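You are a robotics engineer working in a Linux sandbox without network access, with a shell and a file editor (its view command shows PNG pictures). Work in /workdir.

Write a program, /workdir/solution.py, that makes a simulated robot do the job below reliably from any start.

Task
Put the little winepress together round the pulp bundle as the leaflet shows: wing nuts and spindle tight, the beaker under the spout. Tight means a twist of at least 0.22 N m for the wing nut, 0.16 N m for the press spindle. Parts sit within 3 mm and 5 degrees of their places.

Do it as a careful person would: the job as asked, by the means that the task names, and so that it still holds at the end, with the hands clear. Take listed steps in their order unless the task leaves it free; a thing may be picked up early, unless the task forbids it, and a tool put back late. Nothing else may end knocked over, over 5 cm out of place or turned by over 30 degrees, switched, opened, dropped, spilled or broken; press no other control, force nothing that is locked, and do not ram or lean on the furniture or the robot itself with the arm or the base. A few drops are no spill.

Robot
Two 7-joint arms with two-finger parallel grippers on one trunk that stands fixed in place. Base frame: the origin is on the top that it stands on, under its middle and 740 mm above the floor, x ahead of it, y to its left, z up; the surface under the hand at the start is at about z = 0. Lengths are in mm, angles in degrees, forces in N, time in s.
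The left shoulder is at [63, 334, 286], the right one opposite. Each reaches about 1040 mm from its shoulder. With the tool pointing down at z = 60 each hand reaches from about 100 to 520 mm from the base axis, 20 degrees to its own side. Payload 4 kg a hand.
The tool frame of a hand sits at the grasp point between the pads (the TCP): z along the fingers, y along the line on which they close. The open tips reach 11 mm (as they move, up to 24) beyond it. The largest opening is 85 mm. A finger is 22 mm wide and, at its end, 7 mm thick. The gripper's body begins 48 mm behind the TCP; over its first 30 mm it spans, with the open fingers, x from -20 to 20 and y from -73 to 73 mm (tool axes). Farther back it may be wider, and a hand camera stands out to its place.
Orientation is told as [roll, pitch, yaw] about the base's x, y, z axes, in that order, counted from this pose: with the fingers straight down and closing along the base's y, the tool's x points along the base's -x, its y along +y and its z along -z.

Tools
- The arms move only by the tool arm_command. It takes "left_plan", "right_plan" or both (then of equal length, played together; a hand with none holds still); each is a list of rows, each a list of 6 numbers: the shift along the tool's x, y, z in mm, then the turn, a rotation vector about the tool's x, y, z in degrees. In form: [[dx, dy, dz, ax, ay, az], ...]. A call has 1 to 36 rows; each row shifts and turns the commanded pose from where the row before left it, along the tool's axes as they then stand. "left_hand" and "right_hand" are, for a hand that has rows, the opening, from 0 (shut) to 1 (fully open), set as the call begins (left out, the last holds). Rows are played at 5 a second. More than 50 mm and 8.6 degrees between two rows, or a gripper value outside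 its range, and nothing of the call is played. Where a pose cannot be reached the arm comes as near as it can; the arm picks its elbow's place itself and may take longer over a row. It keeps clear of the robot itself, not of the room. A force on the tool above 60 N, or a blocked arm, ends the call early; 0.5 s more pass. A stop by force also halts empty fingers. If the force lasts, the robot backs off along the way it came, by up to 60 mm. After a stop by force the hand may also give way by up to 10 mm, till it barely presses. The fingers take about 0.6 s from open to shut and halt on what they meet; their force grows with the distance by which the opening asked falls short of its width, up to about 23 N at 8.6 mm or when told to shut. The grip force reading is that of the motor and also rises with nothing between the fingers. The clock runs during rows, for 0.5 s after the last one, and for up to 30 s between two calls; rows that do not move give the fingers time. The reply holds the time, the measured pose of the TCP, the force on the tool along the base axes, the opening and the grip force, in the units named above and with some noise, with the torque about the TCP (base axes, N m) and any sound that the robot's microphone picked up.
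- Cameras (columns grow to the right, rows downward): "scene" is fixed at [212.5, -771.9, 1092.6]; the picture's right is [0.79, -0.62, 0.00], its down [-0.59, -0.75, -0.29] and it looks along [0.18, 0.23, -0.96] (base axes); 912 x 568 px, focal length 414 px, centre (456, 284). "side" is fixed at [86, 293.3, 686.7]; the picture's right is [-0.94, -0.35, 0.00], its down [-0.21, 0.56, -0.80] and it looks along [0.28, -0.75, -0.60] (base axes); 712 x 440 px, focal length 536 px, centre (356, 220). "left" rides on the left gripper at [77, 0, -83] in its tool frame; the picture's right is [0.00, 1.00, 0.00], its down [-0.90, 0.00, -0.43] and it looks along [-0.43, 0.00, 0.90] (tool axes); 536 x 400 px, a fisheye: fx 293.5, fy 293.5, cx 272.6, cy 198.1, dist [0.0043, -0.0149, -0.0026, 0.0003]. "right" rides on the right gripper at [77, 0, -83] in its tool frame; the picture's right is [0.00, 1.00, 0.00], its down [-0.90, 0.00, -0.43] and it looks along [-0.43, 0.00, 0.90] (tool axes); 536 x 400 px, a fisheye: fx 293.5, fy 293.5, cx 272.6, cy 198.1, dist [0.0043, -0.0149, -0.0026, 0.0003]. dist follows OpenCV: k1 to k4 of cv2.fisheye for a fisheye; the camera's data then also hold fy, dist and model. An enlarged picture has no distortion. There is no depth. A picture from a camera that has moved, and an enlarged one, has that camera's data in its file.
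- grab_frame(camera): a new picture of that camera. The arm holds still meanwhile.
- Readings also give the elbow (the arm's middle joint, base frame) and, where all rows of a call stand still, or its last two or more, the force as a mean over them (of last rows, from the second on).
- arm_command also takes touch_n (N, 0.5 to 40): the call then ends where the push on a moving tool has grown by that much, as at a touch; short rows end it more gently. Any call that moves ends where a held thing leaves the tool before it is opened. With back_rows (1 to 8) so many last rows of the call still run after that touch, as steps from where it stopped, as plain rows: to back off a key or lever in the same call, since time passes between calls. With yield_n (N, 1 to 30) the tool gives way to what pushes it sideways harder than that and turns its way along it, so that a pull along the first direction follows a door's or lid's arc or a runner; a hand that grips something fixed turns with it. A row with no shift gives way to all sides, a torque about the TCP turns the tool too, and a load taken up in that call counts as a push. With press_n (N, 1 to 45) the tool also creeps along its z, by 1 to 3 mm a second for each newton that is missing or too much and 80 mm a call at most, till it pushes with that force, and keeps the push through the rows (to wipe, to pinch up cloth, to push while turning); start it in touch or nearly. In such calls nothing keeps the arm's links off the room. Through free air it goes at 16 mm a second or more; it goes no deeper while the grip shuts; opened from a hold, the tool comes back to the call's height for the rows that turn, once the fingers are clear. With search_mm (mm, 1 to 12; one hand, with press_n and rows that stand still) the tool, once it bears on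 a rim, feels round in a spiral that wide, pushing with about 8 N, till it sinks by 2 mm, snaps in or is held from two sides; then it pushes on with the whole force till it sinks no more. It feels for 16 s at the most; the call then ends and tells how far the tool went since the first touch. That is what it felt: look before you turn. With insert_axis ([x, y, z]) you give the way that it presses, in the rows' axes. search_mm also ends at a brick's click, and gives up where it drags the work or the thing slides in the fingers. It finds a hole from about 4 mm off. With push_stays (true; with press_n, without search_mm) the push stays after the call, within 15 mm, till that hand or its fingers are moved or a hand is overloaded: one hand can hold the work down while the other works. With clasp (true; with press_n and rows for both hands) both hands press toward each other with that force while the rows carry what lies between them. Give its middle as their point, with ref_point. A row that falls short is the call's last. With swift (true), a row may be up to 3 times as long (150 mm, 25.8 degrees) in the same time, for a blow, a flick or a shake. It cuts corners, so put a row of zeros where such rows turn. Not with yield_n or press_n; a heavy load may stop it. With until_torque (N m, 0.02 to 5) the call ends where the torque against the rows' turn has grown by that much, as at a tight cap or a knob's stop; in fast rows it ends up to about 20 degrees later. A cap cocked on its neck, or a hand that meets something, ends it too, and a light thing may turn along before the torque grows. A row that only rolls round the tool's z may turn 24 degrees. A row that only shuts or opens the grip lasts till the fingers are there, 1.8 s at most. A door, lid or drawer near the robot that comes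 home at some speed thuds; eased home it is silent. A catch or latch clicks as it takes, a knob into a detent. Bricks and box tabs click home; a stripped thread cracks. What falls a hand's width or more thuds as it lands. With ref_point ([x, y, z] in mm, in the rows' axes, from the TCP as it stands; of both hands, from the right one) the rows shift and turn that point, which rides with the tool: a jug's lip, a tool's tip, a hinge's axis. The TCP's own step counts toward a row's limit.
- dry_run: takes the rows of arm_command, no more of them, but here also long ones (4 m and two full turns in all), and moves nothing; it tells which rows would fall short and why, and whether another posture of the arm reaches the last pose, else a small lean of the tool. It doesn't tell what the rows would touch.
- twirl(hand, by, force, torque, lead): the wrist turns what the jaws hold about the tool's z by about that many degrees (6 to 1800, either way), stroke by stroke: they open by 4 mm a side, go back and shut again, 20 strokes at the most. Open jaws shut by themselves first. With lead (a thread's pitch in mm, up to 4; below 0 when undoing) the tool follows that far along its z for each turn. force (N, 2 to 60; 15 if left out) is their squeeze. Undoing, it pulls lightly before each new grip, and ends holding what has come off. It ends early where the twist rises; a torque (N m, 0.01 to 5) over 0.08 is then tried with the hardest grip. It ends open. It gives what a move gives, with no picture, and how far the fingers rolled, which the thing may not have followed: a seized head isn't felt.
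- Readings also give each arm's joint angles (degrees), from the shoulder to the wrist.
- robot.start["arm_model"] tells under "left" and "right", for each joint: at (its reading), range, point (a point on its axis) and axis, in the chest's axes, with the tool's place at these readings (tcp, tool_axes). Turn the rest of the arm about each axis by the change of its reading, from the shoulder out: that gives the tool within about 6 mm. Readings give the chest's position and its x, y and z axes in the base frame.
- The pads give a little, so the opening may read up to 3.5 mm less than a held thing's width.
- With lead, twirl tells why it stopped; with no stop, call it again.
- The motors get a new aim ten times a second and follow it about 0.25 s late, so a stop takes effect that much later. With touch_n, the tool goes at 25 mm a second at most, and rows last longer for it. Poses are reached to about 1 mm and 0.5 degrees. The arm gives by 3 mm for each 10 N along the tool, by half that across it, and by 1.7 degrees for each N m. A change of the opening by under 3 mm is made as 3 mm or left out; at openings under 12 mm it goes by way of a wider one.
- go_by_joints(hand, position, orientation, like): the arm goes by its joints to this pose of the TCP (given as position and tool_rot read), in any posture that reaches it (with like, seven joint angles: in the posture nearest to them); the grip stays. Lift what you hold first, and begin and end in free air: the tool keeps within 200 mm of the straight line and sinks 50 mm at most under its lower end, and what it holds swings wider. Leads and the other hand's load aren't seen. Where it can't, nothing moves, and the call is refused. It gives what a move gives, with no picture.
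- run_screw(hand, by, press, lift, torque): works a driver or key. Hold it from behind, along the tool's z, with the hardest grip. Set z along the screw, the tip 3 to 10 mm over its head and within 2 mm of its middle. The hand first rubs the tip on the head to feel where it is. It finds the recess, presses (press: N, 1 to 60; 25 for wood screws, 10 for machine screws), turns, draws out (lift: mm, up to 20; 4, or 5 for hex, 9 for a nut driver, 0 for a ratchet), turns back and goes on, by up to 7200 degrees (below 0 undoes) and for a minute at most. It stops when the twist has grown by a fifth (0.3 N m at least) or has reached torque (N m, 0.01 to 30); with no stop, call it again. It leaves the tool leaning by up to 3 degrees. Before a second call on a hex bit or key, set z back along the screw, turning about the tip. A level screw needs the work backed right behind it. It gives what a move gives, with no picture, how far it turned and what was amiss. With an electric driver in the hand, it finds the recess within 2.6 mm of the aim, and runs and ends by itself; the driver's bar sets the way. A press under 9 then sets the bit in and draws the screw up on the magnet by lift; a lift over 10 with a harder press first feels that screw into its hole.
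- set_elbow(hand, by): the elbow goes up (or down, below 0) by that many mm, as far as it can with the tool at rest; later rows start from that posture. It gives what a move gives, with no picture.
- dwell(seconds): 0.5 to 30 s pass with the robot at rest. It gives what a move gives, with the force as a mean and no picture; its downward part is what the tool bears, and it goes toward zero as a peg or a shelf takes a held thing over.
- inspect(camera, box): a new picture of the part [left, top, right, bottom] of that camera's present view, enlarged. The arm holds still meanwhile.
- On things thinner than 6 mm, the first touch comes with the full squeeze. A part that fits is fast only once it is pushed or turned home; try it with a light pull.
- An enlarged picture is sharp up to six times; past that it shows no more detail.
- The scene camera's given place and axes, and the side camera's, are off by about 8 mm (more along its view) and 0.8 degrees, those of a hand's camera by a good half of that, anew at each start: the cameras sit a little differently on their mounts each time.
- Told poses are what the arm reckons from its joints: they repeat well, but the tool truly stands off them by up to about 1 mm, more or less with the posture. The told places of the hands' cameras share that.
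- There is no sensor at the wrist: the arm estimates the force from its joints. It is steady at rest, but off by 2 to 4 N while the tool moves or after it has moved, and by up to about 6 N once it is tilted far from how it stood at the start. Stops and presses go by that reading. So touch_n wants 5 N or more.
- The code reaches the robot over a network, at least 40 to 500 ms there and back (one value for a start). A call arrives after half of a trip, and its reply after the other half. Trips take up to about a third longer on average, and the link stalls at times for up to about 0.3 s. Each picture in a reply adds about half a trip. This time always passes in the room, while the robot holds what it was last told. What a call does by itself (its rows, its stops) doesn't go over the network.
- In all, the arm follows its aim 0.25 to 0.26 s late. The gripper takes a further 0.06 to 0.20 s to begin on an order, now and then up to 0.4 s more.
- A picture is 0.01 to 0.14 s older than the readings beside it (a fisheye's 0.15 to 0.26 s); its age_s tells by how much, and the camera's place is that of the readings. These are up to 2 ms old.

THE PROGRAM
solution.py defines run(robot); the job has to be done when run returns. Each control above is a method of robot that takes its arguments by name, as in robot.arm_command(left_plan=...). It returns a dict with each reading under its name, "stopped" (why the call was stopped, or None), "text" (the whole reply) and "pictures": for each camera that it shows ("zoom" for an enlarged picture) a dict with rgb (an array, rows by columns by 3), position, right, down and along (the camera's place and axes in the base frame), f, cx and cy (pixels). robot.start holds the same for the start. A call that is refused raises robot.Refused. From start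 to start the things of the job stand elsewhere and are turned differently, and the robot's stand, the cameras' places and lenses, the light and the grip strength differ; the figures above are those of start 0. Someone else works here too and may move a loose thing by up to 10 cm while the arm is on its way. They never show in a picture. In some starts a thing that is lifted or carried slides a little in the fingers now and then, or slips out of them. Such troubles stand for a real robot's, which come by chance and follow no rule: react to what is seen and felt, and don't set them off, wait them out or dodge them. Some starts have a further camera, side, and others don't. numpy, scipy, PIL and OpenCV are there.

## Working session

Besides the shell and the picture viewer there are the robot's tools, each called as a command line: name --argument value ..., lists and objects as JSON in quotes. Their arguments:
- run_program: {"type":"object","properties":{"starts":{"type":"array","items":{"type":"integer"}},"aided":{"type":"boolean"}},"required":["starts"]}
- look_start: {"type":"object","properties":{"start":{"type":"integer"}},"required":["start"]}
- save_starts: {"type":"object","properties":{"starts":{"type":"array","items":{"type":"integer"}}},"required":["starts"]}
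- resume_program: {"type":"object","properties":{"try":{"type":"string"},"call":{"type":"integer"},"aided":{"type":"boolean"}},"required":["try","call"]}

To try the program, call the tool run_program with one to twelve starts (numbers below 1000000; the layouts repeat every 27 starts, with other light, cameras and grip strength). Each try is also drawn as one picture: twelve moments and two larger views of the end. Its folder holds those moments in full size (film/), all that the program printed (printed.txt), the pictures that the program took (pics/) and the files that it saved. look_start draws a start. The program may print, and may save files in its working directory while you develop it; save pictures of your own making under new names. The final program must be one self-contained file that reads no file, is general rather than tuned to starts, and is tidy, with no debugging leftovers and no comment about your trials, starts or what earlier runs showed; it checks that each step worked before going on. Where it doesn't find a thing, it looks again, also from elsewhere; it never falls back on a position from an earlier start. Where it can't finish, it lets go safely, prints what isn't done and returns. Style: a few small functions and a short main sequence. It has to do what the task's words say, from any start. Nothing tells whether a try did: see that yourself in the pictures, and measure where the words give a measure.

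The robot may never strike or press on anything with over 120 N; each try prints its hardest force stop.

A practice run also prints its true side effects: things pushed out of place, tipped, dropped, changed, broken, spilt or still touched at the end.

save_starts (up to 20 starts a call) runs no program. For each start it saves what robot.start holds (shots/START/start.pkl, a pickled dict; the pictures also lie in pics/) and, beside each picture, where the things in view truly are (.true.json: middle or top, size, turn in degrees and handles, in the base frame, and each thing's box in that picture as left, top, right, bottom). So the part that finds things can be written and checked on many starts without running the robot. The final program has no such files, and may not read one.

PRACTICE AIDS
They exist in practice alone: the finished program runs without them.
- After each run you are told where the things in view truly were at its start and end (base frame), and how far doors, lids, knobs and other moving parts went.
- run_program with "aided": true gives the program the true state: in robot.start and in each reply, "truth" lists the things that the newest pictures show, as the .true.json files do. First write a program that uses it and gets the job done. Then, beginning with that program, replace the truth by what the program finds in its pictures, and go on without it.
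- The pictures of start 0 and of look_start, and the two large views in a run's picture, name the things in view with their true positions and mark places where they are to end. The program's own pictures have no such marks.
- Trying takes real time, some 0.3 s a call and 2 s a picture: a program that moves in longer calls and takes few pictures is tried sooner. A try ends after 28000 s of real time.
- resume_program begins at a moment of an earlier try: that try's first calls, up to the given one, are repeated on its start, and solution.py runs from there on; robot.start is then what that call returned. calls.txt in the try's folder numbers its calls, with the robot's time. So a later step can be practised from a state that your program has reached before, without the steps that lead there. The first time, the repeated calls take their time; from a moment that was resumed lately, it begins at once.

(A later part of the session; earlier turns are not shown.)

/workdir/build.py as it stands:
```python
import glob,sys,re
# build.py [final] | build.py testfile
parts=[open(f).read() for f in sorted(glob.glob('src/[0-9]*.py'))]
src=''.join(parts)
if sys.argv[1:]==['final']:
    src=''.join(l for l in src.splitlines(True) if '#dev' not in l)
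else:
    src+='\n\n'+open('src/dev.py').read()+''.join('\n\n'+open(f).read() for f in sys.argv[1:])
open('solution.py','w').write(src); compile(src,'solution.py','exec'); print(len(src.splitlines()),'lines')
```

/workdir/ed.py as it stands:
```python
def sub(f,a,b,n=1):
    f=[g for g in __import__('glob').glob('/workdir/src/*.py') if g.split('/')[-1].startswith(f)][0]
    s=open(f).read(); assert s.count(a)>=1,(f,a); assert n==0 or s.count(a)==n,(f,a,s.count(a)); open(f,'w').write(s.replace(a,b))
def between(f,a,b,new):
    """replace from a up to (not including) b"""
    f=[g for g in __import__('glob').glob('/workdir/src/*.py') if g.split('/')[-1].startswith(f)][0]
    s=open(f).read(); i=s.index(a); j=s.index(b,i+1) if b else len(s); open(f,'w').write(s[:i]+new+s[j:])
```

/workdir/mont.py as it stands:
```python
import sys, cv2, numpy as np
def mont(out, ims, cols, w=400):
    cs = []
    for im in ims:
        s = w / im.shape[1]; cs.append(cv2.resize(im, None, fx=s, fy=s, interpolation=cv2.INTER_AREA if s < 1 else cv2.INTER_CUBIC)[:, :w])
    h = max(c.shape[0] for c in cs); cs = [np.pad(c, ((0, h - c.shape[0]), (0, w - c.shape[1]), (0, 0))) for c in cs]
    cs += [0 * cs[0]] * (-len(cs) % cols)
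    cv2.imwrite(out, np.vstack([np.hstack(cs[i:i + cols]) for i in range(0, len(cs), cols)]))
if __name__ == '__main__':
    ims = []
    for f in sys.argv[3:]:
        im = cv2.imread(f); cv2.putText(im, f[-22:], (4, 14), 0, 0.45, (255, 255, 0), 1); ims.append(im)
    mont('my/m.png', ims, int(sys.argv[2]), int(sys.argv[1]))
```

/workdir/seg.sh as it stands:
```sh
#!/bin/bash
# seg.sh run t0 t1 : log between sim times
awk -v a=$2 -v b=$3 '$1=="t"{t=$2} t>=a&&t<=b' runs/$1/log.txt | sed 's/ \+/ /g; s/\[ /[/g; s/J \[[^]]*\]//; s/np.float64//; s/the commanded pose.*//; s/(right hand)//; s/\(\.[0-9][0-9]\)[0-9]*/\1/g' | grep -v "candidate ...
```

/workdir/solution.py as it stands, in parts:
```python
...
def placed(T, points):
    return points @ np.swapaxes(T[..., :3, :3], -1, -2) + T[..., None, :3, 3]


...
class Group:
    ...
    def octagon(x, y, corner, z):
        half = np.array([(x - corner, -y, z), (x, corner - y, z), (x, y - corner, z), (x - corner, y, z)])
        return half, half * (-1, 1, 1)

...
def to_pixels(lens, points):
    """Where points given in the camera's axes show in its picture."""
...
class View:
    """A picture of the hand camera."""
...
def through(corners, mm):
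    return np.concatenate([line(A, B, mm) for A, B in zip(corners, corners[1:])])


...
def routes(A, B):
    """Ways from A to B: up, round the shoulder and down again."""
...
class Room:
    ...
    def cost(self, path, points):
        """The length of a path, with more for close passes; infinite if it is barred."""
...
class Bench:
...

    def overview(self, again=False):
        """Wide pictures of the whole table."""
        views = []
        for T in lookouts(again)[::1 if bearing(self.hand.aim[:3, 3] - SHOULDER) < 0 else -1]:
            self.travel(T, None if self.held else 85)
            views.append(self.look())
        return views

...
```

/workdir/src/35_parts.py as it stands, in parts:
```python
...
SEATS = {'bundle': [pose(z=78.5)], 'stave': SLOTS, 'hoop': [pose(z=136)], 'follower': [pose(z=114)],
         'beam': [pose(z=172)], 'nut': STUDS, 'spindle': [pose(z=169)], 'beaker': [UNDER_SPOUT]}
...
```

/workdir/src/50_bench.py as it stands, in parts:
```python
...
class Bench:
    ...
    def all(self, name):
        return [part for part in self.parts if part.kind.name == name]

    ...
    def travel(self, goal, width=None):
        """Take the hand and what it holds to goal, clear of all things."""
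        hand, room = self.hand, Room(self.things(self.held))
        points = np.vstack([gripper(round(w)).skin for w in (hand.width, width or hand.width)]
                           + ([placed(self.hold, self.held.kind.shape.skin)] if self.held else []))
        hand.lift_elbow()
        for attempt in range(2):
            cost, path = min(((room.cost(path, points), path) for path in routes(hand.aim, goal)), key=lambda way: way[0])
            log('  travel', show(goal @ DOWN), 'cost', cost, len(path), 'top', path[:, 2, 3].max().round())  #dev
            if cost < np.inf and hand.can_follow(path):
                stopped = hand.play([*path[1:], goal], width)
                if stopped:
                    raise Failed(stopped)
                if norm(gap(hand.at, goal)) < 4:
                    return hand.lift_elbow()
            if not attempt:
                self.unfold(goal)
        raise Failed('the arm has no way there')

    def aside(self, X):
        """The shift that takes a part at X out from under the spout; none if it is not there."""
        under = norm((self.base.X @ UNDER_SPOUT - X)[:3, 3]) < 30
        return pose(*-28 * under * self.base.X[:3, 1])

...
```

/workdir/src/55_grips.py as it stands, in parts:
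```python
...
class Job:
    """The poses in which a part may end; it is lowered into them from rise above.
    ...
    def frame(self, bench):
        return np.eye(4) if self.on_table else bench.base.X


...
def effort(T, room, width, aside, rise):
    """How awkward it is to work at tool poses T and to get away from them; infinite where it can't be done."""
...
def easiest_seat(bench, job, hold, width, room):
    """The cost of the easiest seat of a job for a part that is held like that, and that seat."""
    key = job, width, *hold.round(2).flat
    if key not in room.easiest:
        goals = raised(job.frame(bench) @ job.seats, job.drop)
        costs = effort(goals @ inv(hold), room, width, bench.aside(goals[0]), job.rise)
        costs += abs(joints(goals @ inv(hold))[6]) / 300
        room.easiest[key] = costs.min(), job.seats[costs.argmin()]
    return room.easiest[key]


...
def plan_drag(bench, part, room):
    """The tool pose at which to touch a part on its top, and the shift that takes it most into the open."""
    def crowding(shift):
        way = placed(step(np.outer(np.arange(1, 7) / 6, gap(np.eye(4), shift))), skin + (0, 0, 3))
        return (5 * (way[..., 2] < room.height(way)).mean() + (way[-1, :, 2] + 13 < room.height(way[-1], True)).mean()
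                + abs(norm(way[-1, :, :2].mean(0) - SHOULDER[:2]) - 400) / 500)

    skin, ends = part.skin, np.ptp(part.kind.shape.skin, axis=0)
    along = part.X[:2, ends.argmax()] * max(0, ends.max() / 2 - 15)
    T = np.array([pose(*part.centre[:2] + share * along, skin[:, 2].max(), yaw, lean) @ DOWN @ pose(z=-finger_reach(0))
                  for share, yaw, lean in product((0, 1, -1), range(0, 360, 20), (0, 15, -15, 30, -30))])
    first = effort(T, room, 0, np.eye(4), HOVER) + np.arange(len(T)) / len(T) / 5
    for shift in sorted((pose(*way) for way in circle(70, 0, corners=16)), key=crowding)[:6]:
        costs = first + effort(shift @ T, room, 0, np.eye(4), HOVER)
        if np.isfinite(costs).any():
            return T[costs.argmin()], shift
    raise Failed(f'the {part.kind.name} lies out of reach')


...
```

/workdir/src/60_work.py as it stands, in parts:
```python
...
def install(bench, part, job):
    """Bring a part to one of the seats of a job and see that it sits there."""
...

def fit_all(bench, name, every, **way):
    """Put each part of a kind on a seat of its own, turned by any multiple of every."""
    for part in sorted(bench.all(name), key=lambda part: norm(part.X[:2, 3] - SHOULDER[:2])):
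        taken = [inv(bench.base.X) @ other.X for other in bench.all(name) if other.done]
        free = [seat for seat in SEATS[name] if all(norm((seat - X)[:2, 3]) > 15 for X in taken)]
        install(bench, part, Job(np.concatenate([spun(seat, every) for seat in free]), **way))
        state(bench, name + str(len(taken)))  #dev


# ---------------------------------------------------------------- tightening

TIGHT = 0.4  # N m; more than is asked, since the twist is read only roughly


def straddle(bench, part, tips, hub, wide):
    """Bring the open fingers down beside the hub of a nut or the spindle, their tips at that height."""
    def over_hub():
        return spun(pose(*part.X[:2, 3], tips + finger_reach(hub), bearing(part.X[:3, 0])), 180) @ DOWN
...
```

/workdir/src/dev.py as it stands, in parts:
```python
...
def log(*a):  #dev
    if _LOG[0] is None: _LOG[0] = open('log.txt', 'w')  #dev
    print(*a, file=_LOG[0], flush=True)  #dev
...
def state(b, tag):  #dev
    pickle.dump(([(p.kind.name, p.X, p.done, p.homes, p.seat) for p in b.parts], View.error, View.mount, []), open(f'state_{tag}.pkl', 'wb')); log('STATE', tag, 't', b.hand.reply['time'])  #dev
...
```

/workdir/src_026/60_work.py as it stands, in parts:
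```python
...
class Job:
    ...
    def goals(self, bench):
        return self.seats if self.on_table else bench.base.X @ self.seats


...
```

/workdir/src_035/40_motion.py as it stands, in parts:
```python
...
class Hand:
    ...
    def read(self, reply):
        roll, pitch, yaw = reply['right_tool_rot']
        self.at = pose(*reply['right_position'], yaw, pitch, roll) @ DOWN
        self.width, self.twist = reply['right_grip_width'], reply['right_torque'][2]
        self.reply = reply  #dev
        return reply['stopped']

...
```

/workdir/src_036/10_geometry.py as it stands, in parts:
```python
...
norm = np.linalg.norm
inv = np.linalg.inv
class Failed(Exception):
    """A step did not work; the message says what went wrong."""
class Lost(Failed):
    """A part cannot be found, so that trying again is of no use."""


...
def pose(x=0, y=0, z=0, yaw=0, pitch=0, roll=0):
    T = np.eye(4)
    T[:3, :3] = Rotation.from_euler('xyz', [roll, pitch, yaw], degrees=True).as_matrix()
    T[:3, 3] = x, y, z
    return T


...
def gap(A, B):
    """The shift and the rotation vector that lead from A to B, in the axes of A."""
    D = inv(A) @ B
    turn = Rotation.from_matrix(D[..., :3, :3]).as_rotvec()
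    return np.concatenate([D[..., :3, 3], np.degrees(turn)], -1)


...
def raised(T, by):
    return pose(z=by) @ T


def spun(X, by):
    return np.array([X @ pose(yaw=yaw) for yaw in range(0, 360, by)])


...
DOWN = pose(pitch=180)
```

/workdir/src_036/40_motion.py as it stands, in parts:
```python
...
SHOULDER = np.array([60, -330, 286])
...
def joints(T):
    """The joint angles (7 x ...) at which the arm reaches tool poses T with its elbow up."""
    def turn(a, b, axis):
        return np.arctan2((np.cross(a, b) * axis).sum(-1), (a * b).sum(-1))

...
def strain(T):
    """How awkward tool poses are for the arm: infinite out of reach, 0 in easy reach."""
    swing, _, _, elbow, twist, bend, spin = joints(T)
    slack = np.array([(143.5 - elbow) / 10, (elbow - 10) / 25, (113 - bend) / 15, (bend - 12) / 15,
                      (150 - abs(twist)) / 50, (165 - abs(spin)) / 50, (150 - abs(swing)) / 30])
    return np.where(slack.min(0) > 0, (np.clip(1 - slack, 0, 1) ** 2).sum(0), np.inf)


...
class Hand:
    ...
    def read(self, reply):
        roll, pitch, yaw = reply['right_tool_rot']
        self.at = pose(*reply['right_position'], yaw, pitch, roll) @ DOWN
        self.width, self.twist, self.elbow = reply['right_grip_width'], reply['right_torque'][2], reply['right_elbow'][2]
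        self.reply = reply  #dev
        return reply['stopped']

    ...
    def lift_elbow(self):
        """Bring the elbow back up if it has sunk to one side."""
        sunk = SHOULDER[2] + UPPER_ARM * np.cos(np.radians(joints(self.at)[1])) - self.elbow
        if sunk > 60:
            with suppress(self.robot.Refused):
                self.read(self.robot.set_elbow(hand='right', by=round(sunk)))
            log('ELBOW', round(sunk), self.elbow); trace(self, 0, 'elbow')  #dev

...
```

```bash
cd /workdir && grep -B3 -A1 "cost inf" runs/041_start1{09,10}/log.txt | grep "travel\|grip\|hold" | sed 's/ \+/ /g' | cut -c1-170; ./seg.sh 041_start109 770 800 200; ./seg.sh 041_start110 640 690 200
```

```text
runs/041_start109/log.txt: travel [ 158.4 -697.1 400. -0. 15. 15. ] cost inf 20 top 400.0
runs/041_start109/log.txt-hold nut 0.53 moved [-0.2 0.7 0.7 -1. -0.6 1. ]
runs/041_start109/log.txt: travel [ 643.5 -726.9 48.6 0.3 50.7 -117.9] cost inf 24 top 74.0
runs/041_start109/log.txt: travel [ 643.5 -726.9 48.6 0.3 50.7 -117.9] cost inf 13 top 400.0
runs/041_start110/log.txt-hold nut 0.44 moved [-0.5 -0.4 -0. -0.6 -0.5 -0.2]
runs/041_start110/log.txt: travel [ 459. -821.2 50.3 -1. 45.7 12. ] cost inf 23 top 73.0
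runs/041_start110/log.txt: travel [ 459. -821.2 50.3 -1. 45.7 12. ] cost inf 23 top 400.0

 t 770.9 1 {'right_hand': 0.69} [51.7 -665.3 23.7 -2. -39.6 14.2] err [-0.8 0. 0.6 -0.2 -0.2 0. ] F [-1.5, -0.1, 2.9] Tz 0.07 w 59.1  
 t 772.6 5 [50.9 -665.8 79.3 -2.1 -39.4 14.1] err [-0.5 -0.3 -0.4 -0. 0. 0.1] F [-0.6, 1.1, 2.4] Tz -0.23 w 59.6  
 t 773.9 1 {'right_hand': 1.0} [50.6 -665.5 78.9 -2. -39.5 14.2] err [-0.1 0. -0.2 -0.2 -0.1 0. ] F [-0.5, -0.1, 3.1] Tz 0.12 w 85.1  
grip nut stop 3.4 [49.1 -665.7 22.9 0. -45. 13. ] 46
 t 776.0 3 {'right_hand': 1.0} [49.1 -665.3 78. -0.4 -45. 13.1] err [-0.1 0.4 -0. 0.3 0. -0.1] F [-0.3, -0.2, 3.8] Tz 0.07 w 85.1  
locate nut 0.49 [71.7 -657.1 8.1 89.8 -16.5 -77.8] moved [-3.2 -1.1 -1. -0.3 -0.8 16.8] fit145
 t 777.7 3 [49.7 -662.6 77. 0.6 -45. 11.9] err [-0.3 -0.3 0.1 -0.1 0. 0.1] F [-0.6, -0.3, 2.4] Tz 0.06 w 85.1  
locate nut 0.49 [71.2 -657.3 8.6 90.2 -16.6 -78. ] moved [0.1 0.5 0.5 0.3 -0.2 0. ] fit146
 t 779.4 3 [48.6 -661.8 76.9 -0.4 -45. 12.6] err [-0. 0. 0.4 -0.1 0. -0.3] F [0.5, 0.5, 2.2] Tz -0.14 w 85.1  
 t 780.7 1 {'right_hand': 0.69} [48.6 -661.8 76.8 -0.4 -45. 12.6] err [0. 0. 0.5 -0.1 0. -0.3] F [0.6, 0.5, 2.2] Tz -0.13 w 59.1  
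 t 783.8 8 {'touch_n': 10} [48.8 -661.7 22.3 -0.4 -45.1 12.6] err [-0.5 0.1 0.2 -0.1 -0.1 -0.3] F [-1.0, 0.6, 2.7] Tz -0.03 w 59.1  
 t 785.8 1 {'right_hand': 0.0} [47.5 -660. 23.9 -0.1 -45.2 12. ] err [-1. 2. -1.5 0.1 -0.2 0.2] F [-0.5, -1.0, 2.9] Tz -0.03 w 0.0  stopped in row 1 : the held thing left the tool; 
 t 787.4 1 {'right_hand': 0.69} [47.5 -660. 24. -0.1 -45.2 12.1] err [-0.1 -0. -0.1 -0.1 -0. -0.1] F [-0.8, -0.4, 1.8] Tz 0.04 w 59.1  
 t 789.4 7 [32.2 -663.7 94.6 -0.2 -45.1 12.1] err [-0.1 -0.4 -0.2 0. 0.1 -0.1] F [0.4, -0.4, 2.3] Tz 0.07 w 59.1  
 t 790.7 1 {'right_hand': 1.0} [32. -663.6 94.3 -0.2 -45.2 12.1] err [0.3 -0.3 -0.1 0. -0. -0.1] F [0.1, -0.5, 2.4] Tz 0.08 w 85.1  
TROUBLE the fingers missed the nut
grip nut stop 3.93 [53.3 -661.1 23.5 0. -25. 12. ] 46
 t 793.2 5 {'right_hand': 1.0} [53.6 -661. 78.4 0.3 -25.1 12. ] err [-0.2 0.1 0.2 -0.3 -0.1 0. ] F [-0.3, 0.5, 1.6] Tz -0.11 w 85.1  
locate nut 0.09 [68. -658.2 8.8 90. -22. -73.4] moved [0.3 0.1 3.4 1.4 4.3 5.4] fit147
 t 798.1 16 {'right_hand': 1.0} [69.3 -674.6 106.9 -0.1 -10. 120.1] err [0.2 -0.5 0.1 0.1 -0. -0.1] F [1.0, 0.0, 2.6] Tz 0.0 w 85.1  
SCAN nut 0.51 [0.8] [92.4 -664.1 7.6 90.1 16.5 4.2] fit148
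grip nut stop 2.56 [94. -685. 21.9 0. -40. 94.2] 46


 t 653.1 1 {'press_n': 8, 'insert_axis': [0.71, -0.00, 0.70], 'search_mm': 6} [438.8 -192.3 24.4 0.2 -45.5 -33.9] err [13.9 5.1 6.7 0.1 -0.1 -0.1] F [-4.7, -2.3, 5.7] Tz 0.1 w 0.0  the right tool went
FEEL chest axes: [[1.0, 0.0, 0.00], [0.0, 1.0, 0.0], [-0.00, 0.0, 1.0]] | None
put short by [3.6 4.9 -4. 0.3 -0.1 -0.2] 0.2
 t 654.6 4 [441.3 -198.1 46.9 1.2 -45.3 -34.6] err [1.5 1.5 1.9 -0.2 0.3 0.3] F [0.3, 0.0, -0.2] Tz -0.03 w 0.0  
 t 656.4 3 [441.3 -198. 46.6 1.2 -45.4 -34.5] err [2. 1.5 1.7 -0.3 0. 0.3] F [0.2, 0.0, -0.3] Tz -0.03 w 0.0  
SEARCH nut
 t 665.8 34 {'right_hand': 1.0} [250.9 -0.8 398.6 -0.3 15.1 149.8] err [0.4 -0.5 1.5 0.2 0.1 0.2] F [1.3, 1.3, -1.9] Tz -0.05 w 85.3  
 t 668.5 6 {'right_hand': 1.0} [379.2 -123.5 398.4 -0.3 14.8 123.2] err [0.2 -0.2 1.8 0.3 -0.2 -0.2] F [-0.6, 2.9, -2.3] Tz -0.08 w 85.3  
 t 671.3 6 {'right_hand': 1.0} [439.3 -290.7 397.3 0.1 14.6 96. ] err [-0.2 -1.3 2.8 -0.1 -0.4 -0. ] F [-0.9, 1.4, -1.5] Tz 0.01 w 85.3  
 t 674.0 6 {'right_hand': 1.0} [416. -466.4 396.6 0.3 14.9 69. ] err [-1.2 -1.2 3.2 -0.3 -0.1 0. ] F [0.2, 1.5, 0.3] Tz -0.04 w 85.3  
 t 676.8 6 {'right_hand': 1.0} [315.3 -613. 396.2 0.2 15. 42. ] err [-1.3 -1.2 3.6 -0.2 -0. 0. ] F [0.3, 2.8, -0.5] Tz -0.12 w 85.3  
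 t 679.6 6 {'right_hand': 1.0} [159.8 -697. 395.7 0.2 14.8 15.2] err [-2.5 -0.3 3.8 -0.2 -0.2 -0.2] F [0.3, 2.3, 0.3] Tz -0.04 w 85.3  
 t 680.6 1 [160.1 -697.1 395.6 0.2 14.9 15.3] err [-2.8 -0.5 3.8 -0.1 -0.1 -0.3] F [0.2, 2.3, 0.4] Tz -0.04 w 85.3  
 t 683.2 0 joints [158. -696.8 400. -0. 0.1 14.9] err [0.3 0.3 0. -0. 0.1 0.1] F [-0.3, 1.6, -2.6] Tz -0.04 w 85.3  
 t 685.1 4 {'right_hand': 1.0} [158.5 -696.7 400.8 -0.2 15.1 14.9] err [-0. 0.3 -0.8 0.2 0.1 0.1] F [0.3, 1.7, -0.3] Tz -0.11 w 85.3  
found nut [474.8 -210.2 -1.9 -0.3 0.2 100.8]
```

```bash
cd /workdir && ./seg.sh 041_start111 1112 1215 170 | grep -v "ELBOW\|elbow"
```

```text
 t 1112.0 1 {'right_hand': 1.0} [221.8 -298.3 271.5 -0.1 -0. 144.1] err [-0.4 0.3 -0.1 0. 0. -0.2] F [1.7, 0.4, 1.7] Tz 0.05 w 85.1  
locate nut 0.46 [221.4 -298.6 189.5 0. 0.2 -7.7] moved [-0.6 -0.5 -0.5 0. 0.2 2.6] fit160
press 0.47 moved [0. -1.8 0. -0. 0. -0.1] fit161
offset nut [0.2 -0.3 0. ] -0.9 0.2
STATE tightnut1 t 1112.0
grip spindle stop inf None None
 t 1120.9 12 {'right_hand': 1.0} [179.3 -479.9 95.8 0. -30. -179.7] err [0.3 -0.4 0.3 -0.1 -0. -0.3] F [1.2, 1.9, 0.7] Tz 0.32 w 85.1  
SCAN spindle 0.41 [0.8] [145.9 -510.6 11.7 92.2 -0.5 -145.4] fit162
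DRAG [140.5 -503.7 43.9 0. -15. 120. ] [26.8 -64.7]
 t 1130.5 10 {'right_hand': 0.0} [140.6 -504.2 98.5 0. -15. 120.2] err [0.6 0.2 0.3 -0.1 -0. -0.2] F [1.9, 0.2, 0.9] Tz 0.11 w 0.0  
 t 1134.1 7 {'touch_n': 6} [140.7 -503.2 36.8 0. -15. 120.3] err [-0.5 -0.4 -0.8 -0.1 -0. -0.3] F [0.6, -0.6, 2.6] Tz 0.35 w 0.0  stopped in row 7 : the force on the tool
 t 1137.3 12 {'press_n': 8, 'insert_axis': [0.25, 7.35e-07, 0.96]} [167.3 -566.2 25.9 -0.1 -15.4 120.4] err [1. -1. 11. -0. -0.4 -0.4] F [-0.3, 6.4, 7.8] Tz 0.04 w 0.0  
 t 1138.7 3 [168.4 -568. 78.5 0.1 -14.9 120.3] err [2.7 -0. 1.7 -0.2 0.5 0.1] F [0.6, -0.4, 0.3] Tz 0.05 w 0.0  
 t 1140.4 1 {'right_hand': 1.0} [168.3 -567.9 78.1 0.1 -15. 120.3] err [2.6 0. 2.2 -0.2 0.4 0.1] F [0.6, -0.4, 0.5] Tz 0.06 w 85.1  
TROUBLE the spindle cannot be gripped where it lies
grip spindle stop 0.45 [139.1 -526.7 23.3 0. -15. 124.6] 56
 t 1144.1 4 {'right_hand': 1.0} [139.6 -528.5 76.2 0.3 -14.7 124.3] err [2.3 0.7 1.6 -0.2 0.3 0.3] F [1.2, 0.2, 0.8] Tz 0.15 w 85.1  
locate spindle 0.04 [185.3 -576.6 11.5 93. -0.3 -145.5] moved [-9.6 -0.4 -8.3 0.8 -0.2 -0.2] fit163
 t 1146.6 4 {'right_hand': 1.0} [162.7 -563.7 107. 0.1 -9.6 119.9] err [2. 0.1 1.6 -0.1 0.4 0.1] F [1.4, 1.5, 1.4] Tz 0.1 w 85.1  
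SCAN spindle 0.26 [0.6] [93.6 -473.7 8.5 10. 71.3 -39.4] fit164
grip spindle stop inf None None
 t 1154.7 4 {'right_hand': 1.0} [124.2 -514.7 115.5 0.1 -9.6 119.8] err [1.9 -0.2 1.9 -0.1 0.4 0.2] F [2.8, -0.5, -0.1] Tz 0.03 w 85.1  
SCAN spindle 0.43 [0.8] [146.5 -510.8 15.6 94.9 7.6 -145. ] fit165
TROUBLE the spindle cannot be gripped where it lies
grip spindle stop inf None None
 t 1163.4 7 {'right_hand': 1.0} [127.8 -534.3 96.6 -0.1 -29.6 89.8] err [2.8 -0.6 1.4 0.2 0.4 0.2] F [1.2, 0.7, 2.1] Tz -0.02 w 85.1  
SCAN spindle 0.41 [0.5] [146.7 -510.5 10.9 89.9 7.7 -145.4] fit166
DRAG [141.3 -503.5 45.1 0. -15. 120. ] [26.8 -64.7]
 t 1169.5 7 {'right_hand': 0.0} [142.5 -505.2 97.6 0.4 -14.5 119.8] err [2.7 -0.2 1.8 -0.4 0.5 0.2] F [0.6, 0.4, 0.2] Tz 0.16 w 0.0  
 t 1173.1 7 {'touch_n': 6} [141.5 -504.6 36.4 0.3 -14.5 119.7] err [1.3 0.3 0.4 -0.2 0.5 0.3] F [2.6, 0.3, 1.8] Tz 0.27 w 0.0  stopped in row 7 : the force on the tool ch
 t 1176.2 12 {'press_n': 8, 'insert_axis': [0.25, 1.36e-18, 0.96]} [167.7 -568.6 25.9 0.3 -14.8 119.8] err [3.1 0.6 10.8 -0.2 0.2 0.2] F [0.1, 5.4, 8.1] Tz 0.12 w 0.0  
 t 1177.6 3 [168.6 -570.5 79.7 0.3 -14.6 119.8] err [2.3 0.1 0.7 -0. 0.2 0. ] F [2.5, 0.1, -1.2] Tz -0.07 w 0.0  
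 t 1179.1 1 {'right_hand': 1.0} [168.4 -569.9 79.4 0.3 -14.7 119.8] err [1.8 0. 1.1 -0. 0.1 0. ] F [2.4, -0.2, -0.5] Tz 0.01 w 85.1  
TROUBLE the spindle cannot be gripped where it lies
grip spindle stop 1.41 [139.9 -526.5 25. 0. -15. 124.6] 56
 t 1182.8 4 {'right_hand': 1.0} [140.4 -528.4 78. -0.2 -14.7 124.5] err [2.3 0.7 1.5 0.2 0.3 0.1] F [2.2, -0.9, 1.4] Tz -0.06 w 85.1  
locate spindle 0.05 [186. -573.9 -6.6 94.4 27.1 -138.2] moved [-8.6 -18.8 -6.1 2.3 6.2 -19.6] fit167
 t 1185.5 4 {'right_hand': 1.0} [163.2 -563.4 108.5 -0.1 -10. 120.1] err [1.6 0.3 0.7 0.1 -0. -0.1] F [2.7, 1.4, 0.0] Tz 0.06 w 85.1  
SCAN spindle 0.25 [0.4] [149.4 -520.1 3.8 1.5 67.8 144.8] fit168
grip spindle stop inf None None
 t 1193.8 4 {'right_hand': 1.0} [133.1 -517.2 113.3 -0.1 -10. 120.1] err [1.5 0.2 1.6 0.1 -0. -0.1] F [3.5, 0.1, 0.7] Tz 0.1 w 85.1  
SCAN spindle 0.41 [0.8] [146.7 -511.6 12.5 91.1 8.6 -145.7] fit169
TROUBLE the spindle cannot be gripped where it lies
grip spindle stop 2.91 [128.2 -484.3 31.4 0. -20. 124.3] 13
 t 1200.1 4 {'right_hand': 1.0} [129.1 -485.3 84.2 -0.1 -19.6 124.2] err [2. -0.1 1.6 0.1 0.4 0.1] F [2.0, -0.3, 2.0] Tz 0.17 w 85.1  
locate spindle 0.32 [147.1 -511.8 13.1 91.3 7. -144.9] moved [-0.3 0.5 -0.3 0.1 0.9 1.5] fit170
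 t 1202.0 3 [127.8 -484.8 87.1 0.2 -20.2 125.1] err [1.8 0.3 1.5 -0.1 0.2 0.1] F [2.0, -0.1, 0.3] Tz 0.01 w 85.1  
locate spindle 0.35 [147.5 -512. 13.6 91.4 8.2 -145. ] moved [-0.2 0.5 -0.4 0.2 -0.2 -1.3] fit171
 t 1203.8 3 [128.7 -484.6 87.4 -0.3 -20. 125.3] err [1.7 0. 1.5 0.1 0.2 -0.1] F [1.5, 0.0, 0.9] Tz 0.08 w 85.1  
 t 1205.6 1 {'right_hand': 0.30} [128.7 -485.1 87.3 -0.3 -20.1 125.3] err [2.1 0.3 1.4 0.1 0.1 -0.1] F [1.5, 0.4, 1.0] Tz 0.09 w 26.0  
 t 1208.7 7 {'touch_n': 10} [129.4 -484.9 32.6 -0.4 -20.1 125.3] err [2.2 -0.4 1.1 0.2 0.1 -0.1] F [0.0, 1.1, 2.1] Tz 0.13 w 26.0  
 t 1210.1 1 {'right_hand': 0.0} [129.7 -485. 33.3 -0.3 -20.1 125.3] err [2.2 -0.6 0.3 0.1 0.1 -0.1] F [0.5, 1.0, 4.8] Tz 0.12 w 13.6  
 t 1212.4 8 [129.5 -485. 83.3 -0.4 -20. 125.4] err [2.1 -0.4 0.3 0.2 0.2 -0.2] F [1.8, 0.3, -1.2] Tz 0.2 w 13.1  
hold spindle 0.3 moved [-0.2 -1.2 0.7 -0.1 -1.3 -0.7] fit172
 dry run: right hand would fall short: row 14, 15, 16, 17, 18 (row 14: joint 1 at its end (1 is at the shoulder); short by 65.0 mm and 11.0 degrees; another posture of th
```

```bash
cd /workdir && cat > e15.py <<'EOF'
exec(open('ed.py').read())
between('60','def fit_all(','# ---------------------------------------------------------------- tightening','''def fit_all(bench, name, every, **way):
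    """Put each part of a kind on a free seat, turned by any multiple of every; one that fails gets a later turn."""
    queue = sorted(bench.all(name), key=lambda part: norm(part.X[:2, 3] - SHOULDER[:2]))
    for part in queue:
        taken = [other.seat for other in bench.all(name) if other.done]
        free = [seat for seat in SEATS[name] if all(norm((seat - X)[:2, 3]) > 15 for X in taken)]
        try:
            install(bench, part, Job(np.concatenate([spun(seat, every) for seat in free]), **way))
            state(bench, name + str(len(taken)))  #dev
        except Failed:
            log('REQUEUE')  #dev
            if queue.count(part) > 1:
                raise
            queue.append(part)


''')
sub('55',"raise Failed(f'the {part.kind.name} lies out of reach')","raise Lost(f'the {part.kind.name} lies out of reach')")
sub('10','"""A part cannot be found, so that trying again is of no use."""','"""A part cannot be found or reached, so that trying again at once is of no use."""')
sub('50',"        hand.lift_elbow()\n        for attempt","        hand.lift_elbow()\n        if norm(gap(hand.aim, hand.at)) > 2:  # a push leaves the aim uncertain\n            hand.aim = hand.at\n        for attempt")
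between('55',"        goals = raised(job.frame(bench) @ job.seats, job.drop)\n","        room.easiest[key] =",'''        goals = raised(job.frame(bench) @ job.seats, job.drop)
        T = goals @ inv(hold)
        costs = effort(T, room, width, bench.aside(goals[0]), job.rise) + abs(joints(T)[6]) / 300
        costs += 2 * job.on_table * (np.maximum(strain(T), strain(raised(T, job.rise))) > 0.6)  # the hold may shift
''')
EOF
python3 e15.py; python3 - <<'EOF'
exec(open('/workdir/dv.py').read())
for T in (pose(643.5,-726.9,48.6,-117.9,50.7,0.3)@DOWN,pose(459,-821.2,50.3,12,45.7,-1)@DOWN): print(joints(T).round(),strain(T))
EOF
./seg.sh 041_start114 370 400 170; ./seg.sh 041_start116 1170 1195 150 | grep -v "^ t"
```

```text
[-52.  93.  -0.   0. -47. 106. 108.] inf
[ -36.   91.   -0.    0.   37.  117. -123.] inf

 t 370.4 11 [219.8 -144.4 204.4 -0.1 -10.1 -91.5] err [0.1 -0.4 -0.2 0.1 0. -0. ] F [0.6, 2.0, -0.1] Tz 0.16 w 8.8  
hold stave 0.57 moved [-0.6 -0.2 0.8 0.2 0. 0.4] fit083
 t 375.6 20 [418.5 -481. 256.6 -0.1 -9.9 -125.3] err [0.1 -0.3 -0.7 -0.1 0.1 -0.2] F [0.4, 0.6, 1.9] Tz -0.01 w 8.8  
hold stave 0.5 moved [-0. -0. 0. -0. -0. -0.] fit084
press 0.37 moved [3.4 1.9 -0. 0. -0. -0. ] fit085
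 t 377.2 2 [420.7 -484.8 255.1 -0.1 -9.9 -125.8] err [0.2 -0.2 0.1 -0. 0.2 0. ] F [1.5, -0.2, 1.8] Tz -0.11 w 8.8  
 t 381.7 13 {'touch_n': 8} [420.7 -484.4 169.6 -0.1 -9.9 -125.8] err [-3.7 -0.5 -24.1 -0. 0.2 0. ] F [1.5, -0.2, 3.3] Tz 0.05 w 8.8  stopped in row 11 : the force on the 
put short by [-3.1 -0.2 -18.4 0. 0.1 0.2] 18.7


locate beaker 0.37 [91.5 -233.8 0.9 0.2 0. -0. ] moved [-0.3 1.6 0.9 0.5 0.4 -0. ] fit160
locate beaker 0.37 [91.5 -233.8 0.6 0.2 0.2 -0. ] moved [0. -0. -0.3 0. 0.1 -0. ] fit161
hold beaker 0.25 moved [-0.7 -1.2 1.3 0.1 -0.3 0.4] fit162
TROUBLE the beaker is not held as it should be
hold beaker 0.33 moved [0. -1.9 -0.7 -0.7 -0.2 0.6] fit163
put short by [-0.4 0.4 -0.6 -0.2 -0.1 0.2] 0.7
```

```bash
cd /workdir && python3 build.py final && awk 'length>120{print FILENAME":"FNR": "length}' solution.py; grep -n " $" solution.py; python3 -m pyflakes solution.py 2>&1 | head; grep -n "log(\|keep(\|trace(\|state(\|show(" solution.py | head; awk 'length>120' solution.py
```

```text
1604 lines
solution.py:212: 121
solution.py:437: 123
solution.py:771: 121
solution.py:899: 125
solution.py:919: 122
solution.py:963: 123
507:    Kind('base', PRESS, 0.2, ((-12, 10), (0.5, 0.2), ANY), 
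python3.13: No module named pyflakes
317:        self.image = np.log(picture['rgb'].astype(np.float32) + 25)
    solid = np.vstack([*octagon(15.4, 3.1, 1.9, 0), *octagon(17.4, 4.5, 2.2, 2.1), *octagon(17.4, 4.5, 2.2, 91.9), *top])
        return np.concatenate([error.ravel() / 8 for error in errors] + [d / (5, 5, 5, .6, .6, .6, 10, 10, .3, .1, .1, 5)])
        self.width, self.twist, self.elbow = reply['right_grip_width'], reply['right_torque'][2], reply['right_elbow'][2]
        uv = to_pixels(self.lens, placed(inv(self.hand.at @ View.mount), points)) if points is not None else [0 * size, size]
            cost, path = min(((room.cost(path, points), path) for path in routes(hand.aim, goal)), key=lambda way: way[0])
        corners = [T @ DOWN for T in (pose(x, y, z), pose(460, y, 420), pose(380, 330, 450, 30), pose(150, 680, 450, 100))]
```

```bash
cd /workdir && cat > e16.py <<'EOF'
exec(open('ed.py').read())
sub('20',"""    solid = np.vstack([*octagon(15.4, 3.1, 1.9, 0), *octagon(17.4, 4.5, 2.2, 2.1), *octagon(17.4, 4.5, 2.2, 91.9), *top])
""","""    solid = np.vstack(octagon(15.4, 3.1, 1.9, 0) + octagon(17.4, 4.5, 2.2, 2.1) + octagon(17.4, 4.5, 2.2, 91.9) + top)
""")
sub('30',"""        return np.concatenate([error.ravel() / 8 for error in errors] + [d / (5, 5, 5, .6, .6, .6, 10, 10, .3, .1, .1, 5)])

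""","""        return np.concatenate([error.ravel() / 8 for error in errors] + [d / leeway])

    leeway = 5, 5, 5, 0.6, 0.6, 0.6, 10, 10, 0.3, 0.1, 0.1, 5  # of the camera, then of the press
""")
sub('35',"ANY), \n","ANY),\n")
sub('40',"""        self.width, self.twist, self.elbow = reply['right_grip_width'], reply['right_torque'][2], reply['right_elbow'][2]
""","""        self.width, self.twist = reply['right_grip_width'], reply['right_torque'][2]
        self.elbow = reply['right_elbow'][2]
""")
sub('50',"""        uv = to_pixels(self.lens, placed(inv(self.hand.at @ View.mount), points)) if points is not None else [0 * size, size]
""","""        camera = self.hand.at @ View.mount
        uv = [0 * size, size] if points is None else to_pixels(self.lens, placed(inv(camera), points))
""")
sub('50',"cost, path = min(((room.cost(path, points), path) for path in routes(hand.aim, goal)), key=lambda way: way[0])","cost, path = min(((room.cost(path, points), path) for path in routes(hand.aim, goal)), key=itemgetter(0))")
between('50',"        corners = [T @ DOWN for T in (pose(x, y, z)","    def overview",'''        corners = np.array([pose(x, y, z), pose(460, y, 420), pose(380, 330, 450, 30), pose(150, 680, 450, 100)]) @ DOWN
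        path = np.concatenate([corners[:1], through(corners, 45)])
        reply = self.robot.arm_command(left_plan=gap(path[:-1], path[1:]).tolist())
        if reply['left_position'][1] < 330:
            raise Failed('the left arm does not get out of the way')

''')
EOF
python3 e16.py; python3 build.py final && awk 'length>120' solution.py; python3 - <<'EOF'
import ast,re,collections
s=open('/workdir/solution.py').read(); t=ast.parse(s)
names=[n.name for n in ast.walk(t) if isinstance(n,(ast.FunctionDef,ast.ClassDef))]+[x.id for n in t.body if isinstance(n,ast.Assign) for tt in n.targets for x in ast.walk(tt) if isinstance(x,ast.Name)]
print('unused',[n for n in set(names) if len(re.findall(r'\b'+n+r'\b',s))<2])
print(sorted(((n.end_lineno-n.lineno+1,n.name) for n in ast.walk(t) if isinstance(n,ast.FunctionDef)),reverse=True)[:12])
EOF
python3 build.py
```

```text
1609 lines
unused ['run']
[(26, 'fit'), (24, 'calibrate'), (22, 'matches'), (21, 'search'), (20, 'screw_down'), (20, 'line_up'), (19, 'travel'), (19, 'scan'), (19, 'approach'), (18, 'stops'), (18, 'joints'), (18, 'install')]
1666 lines
```

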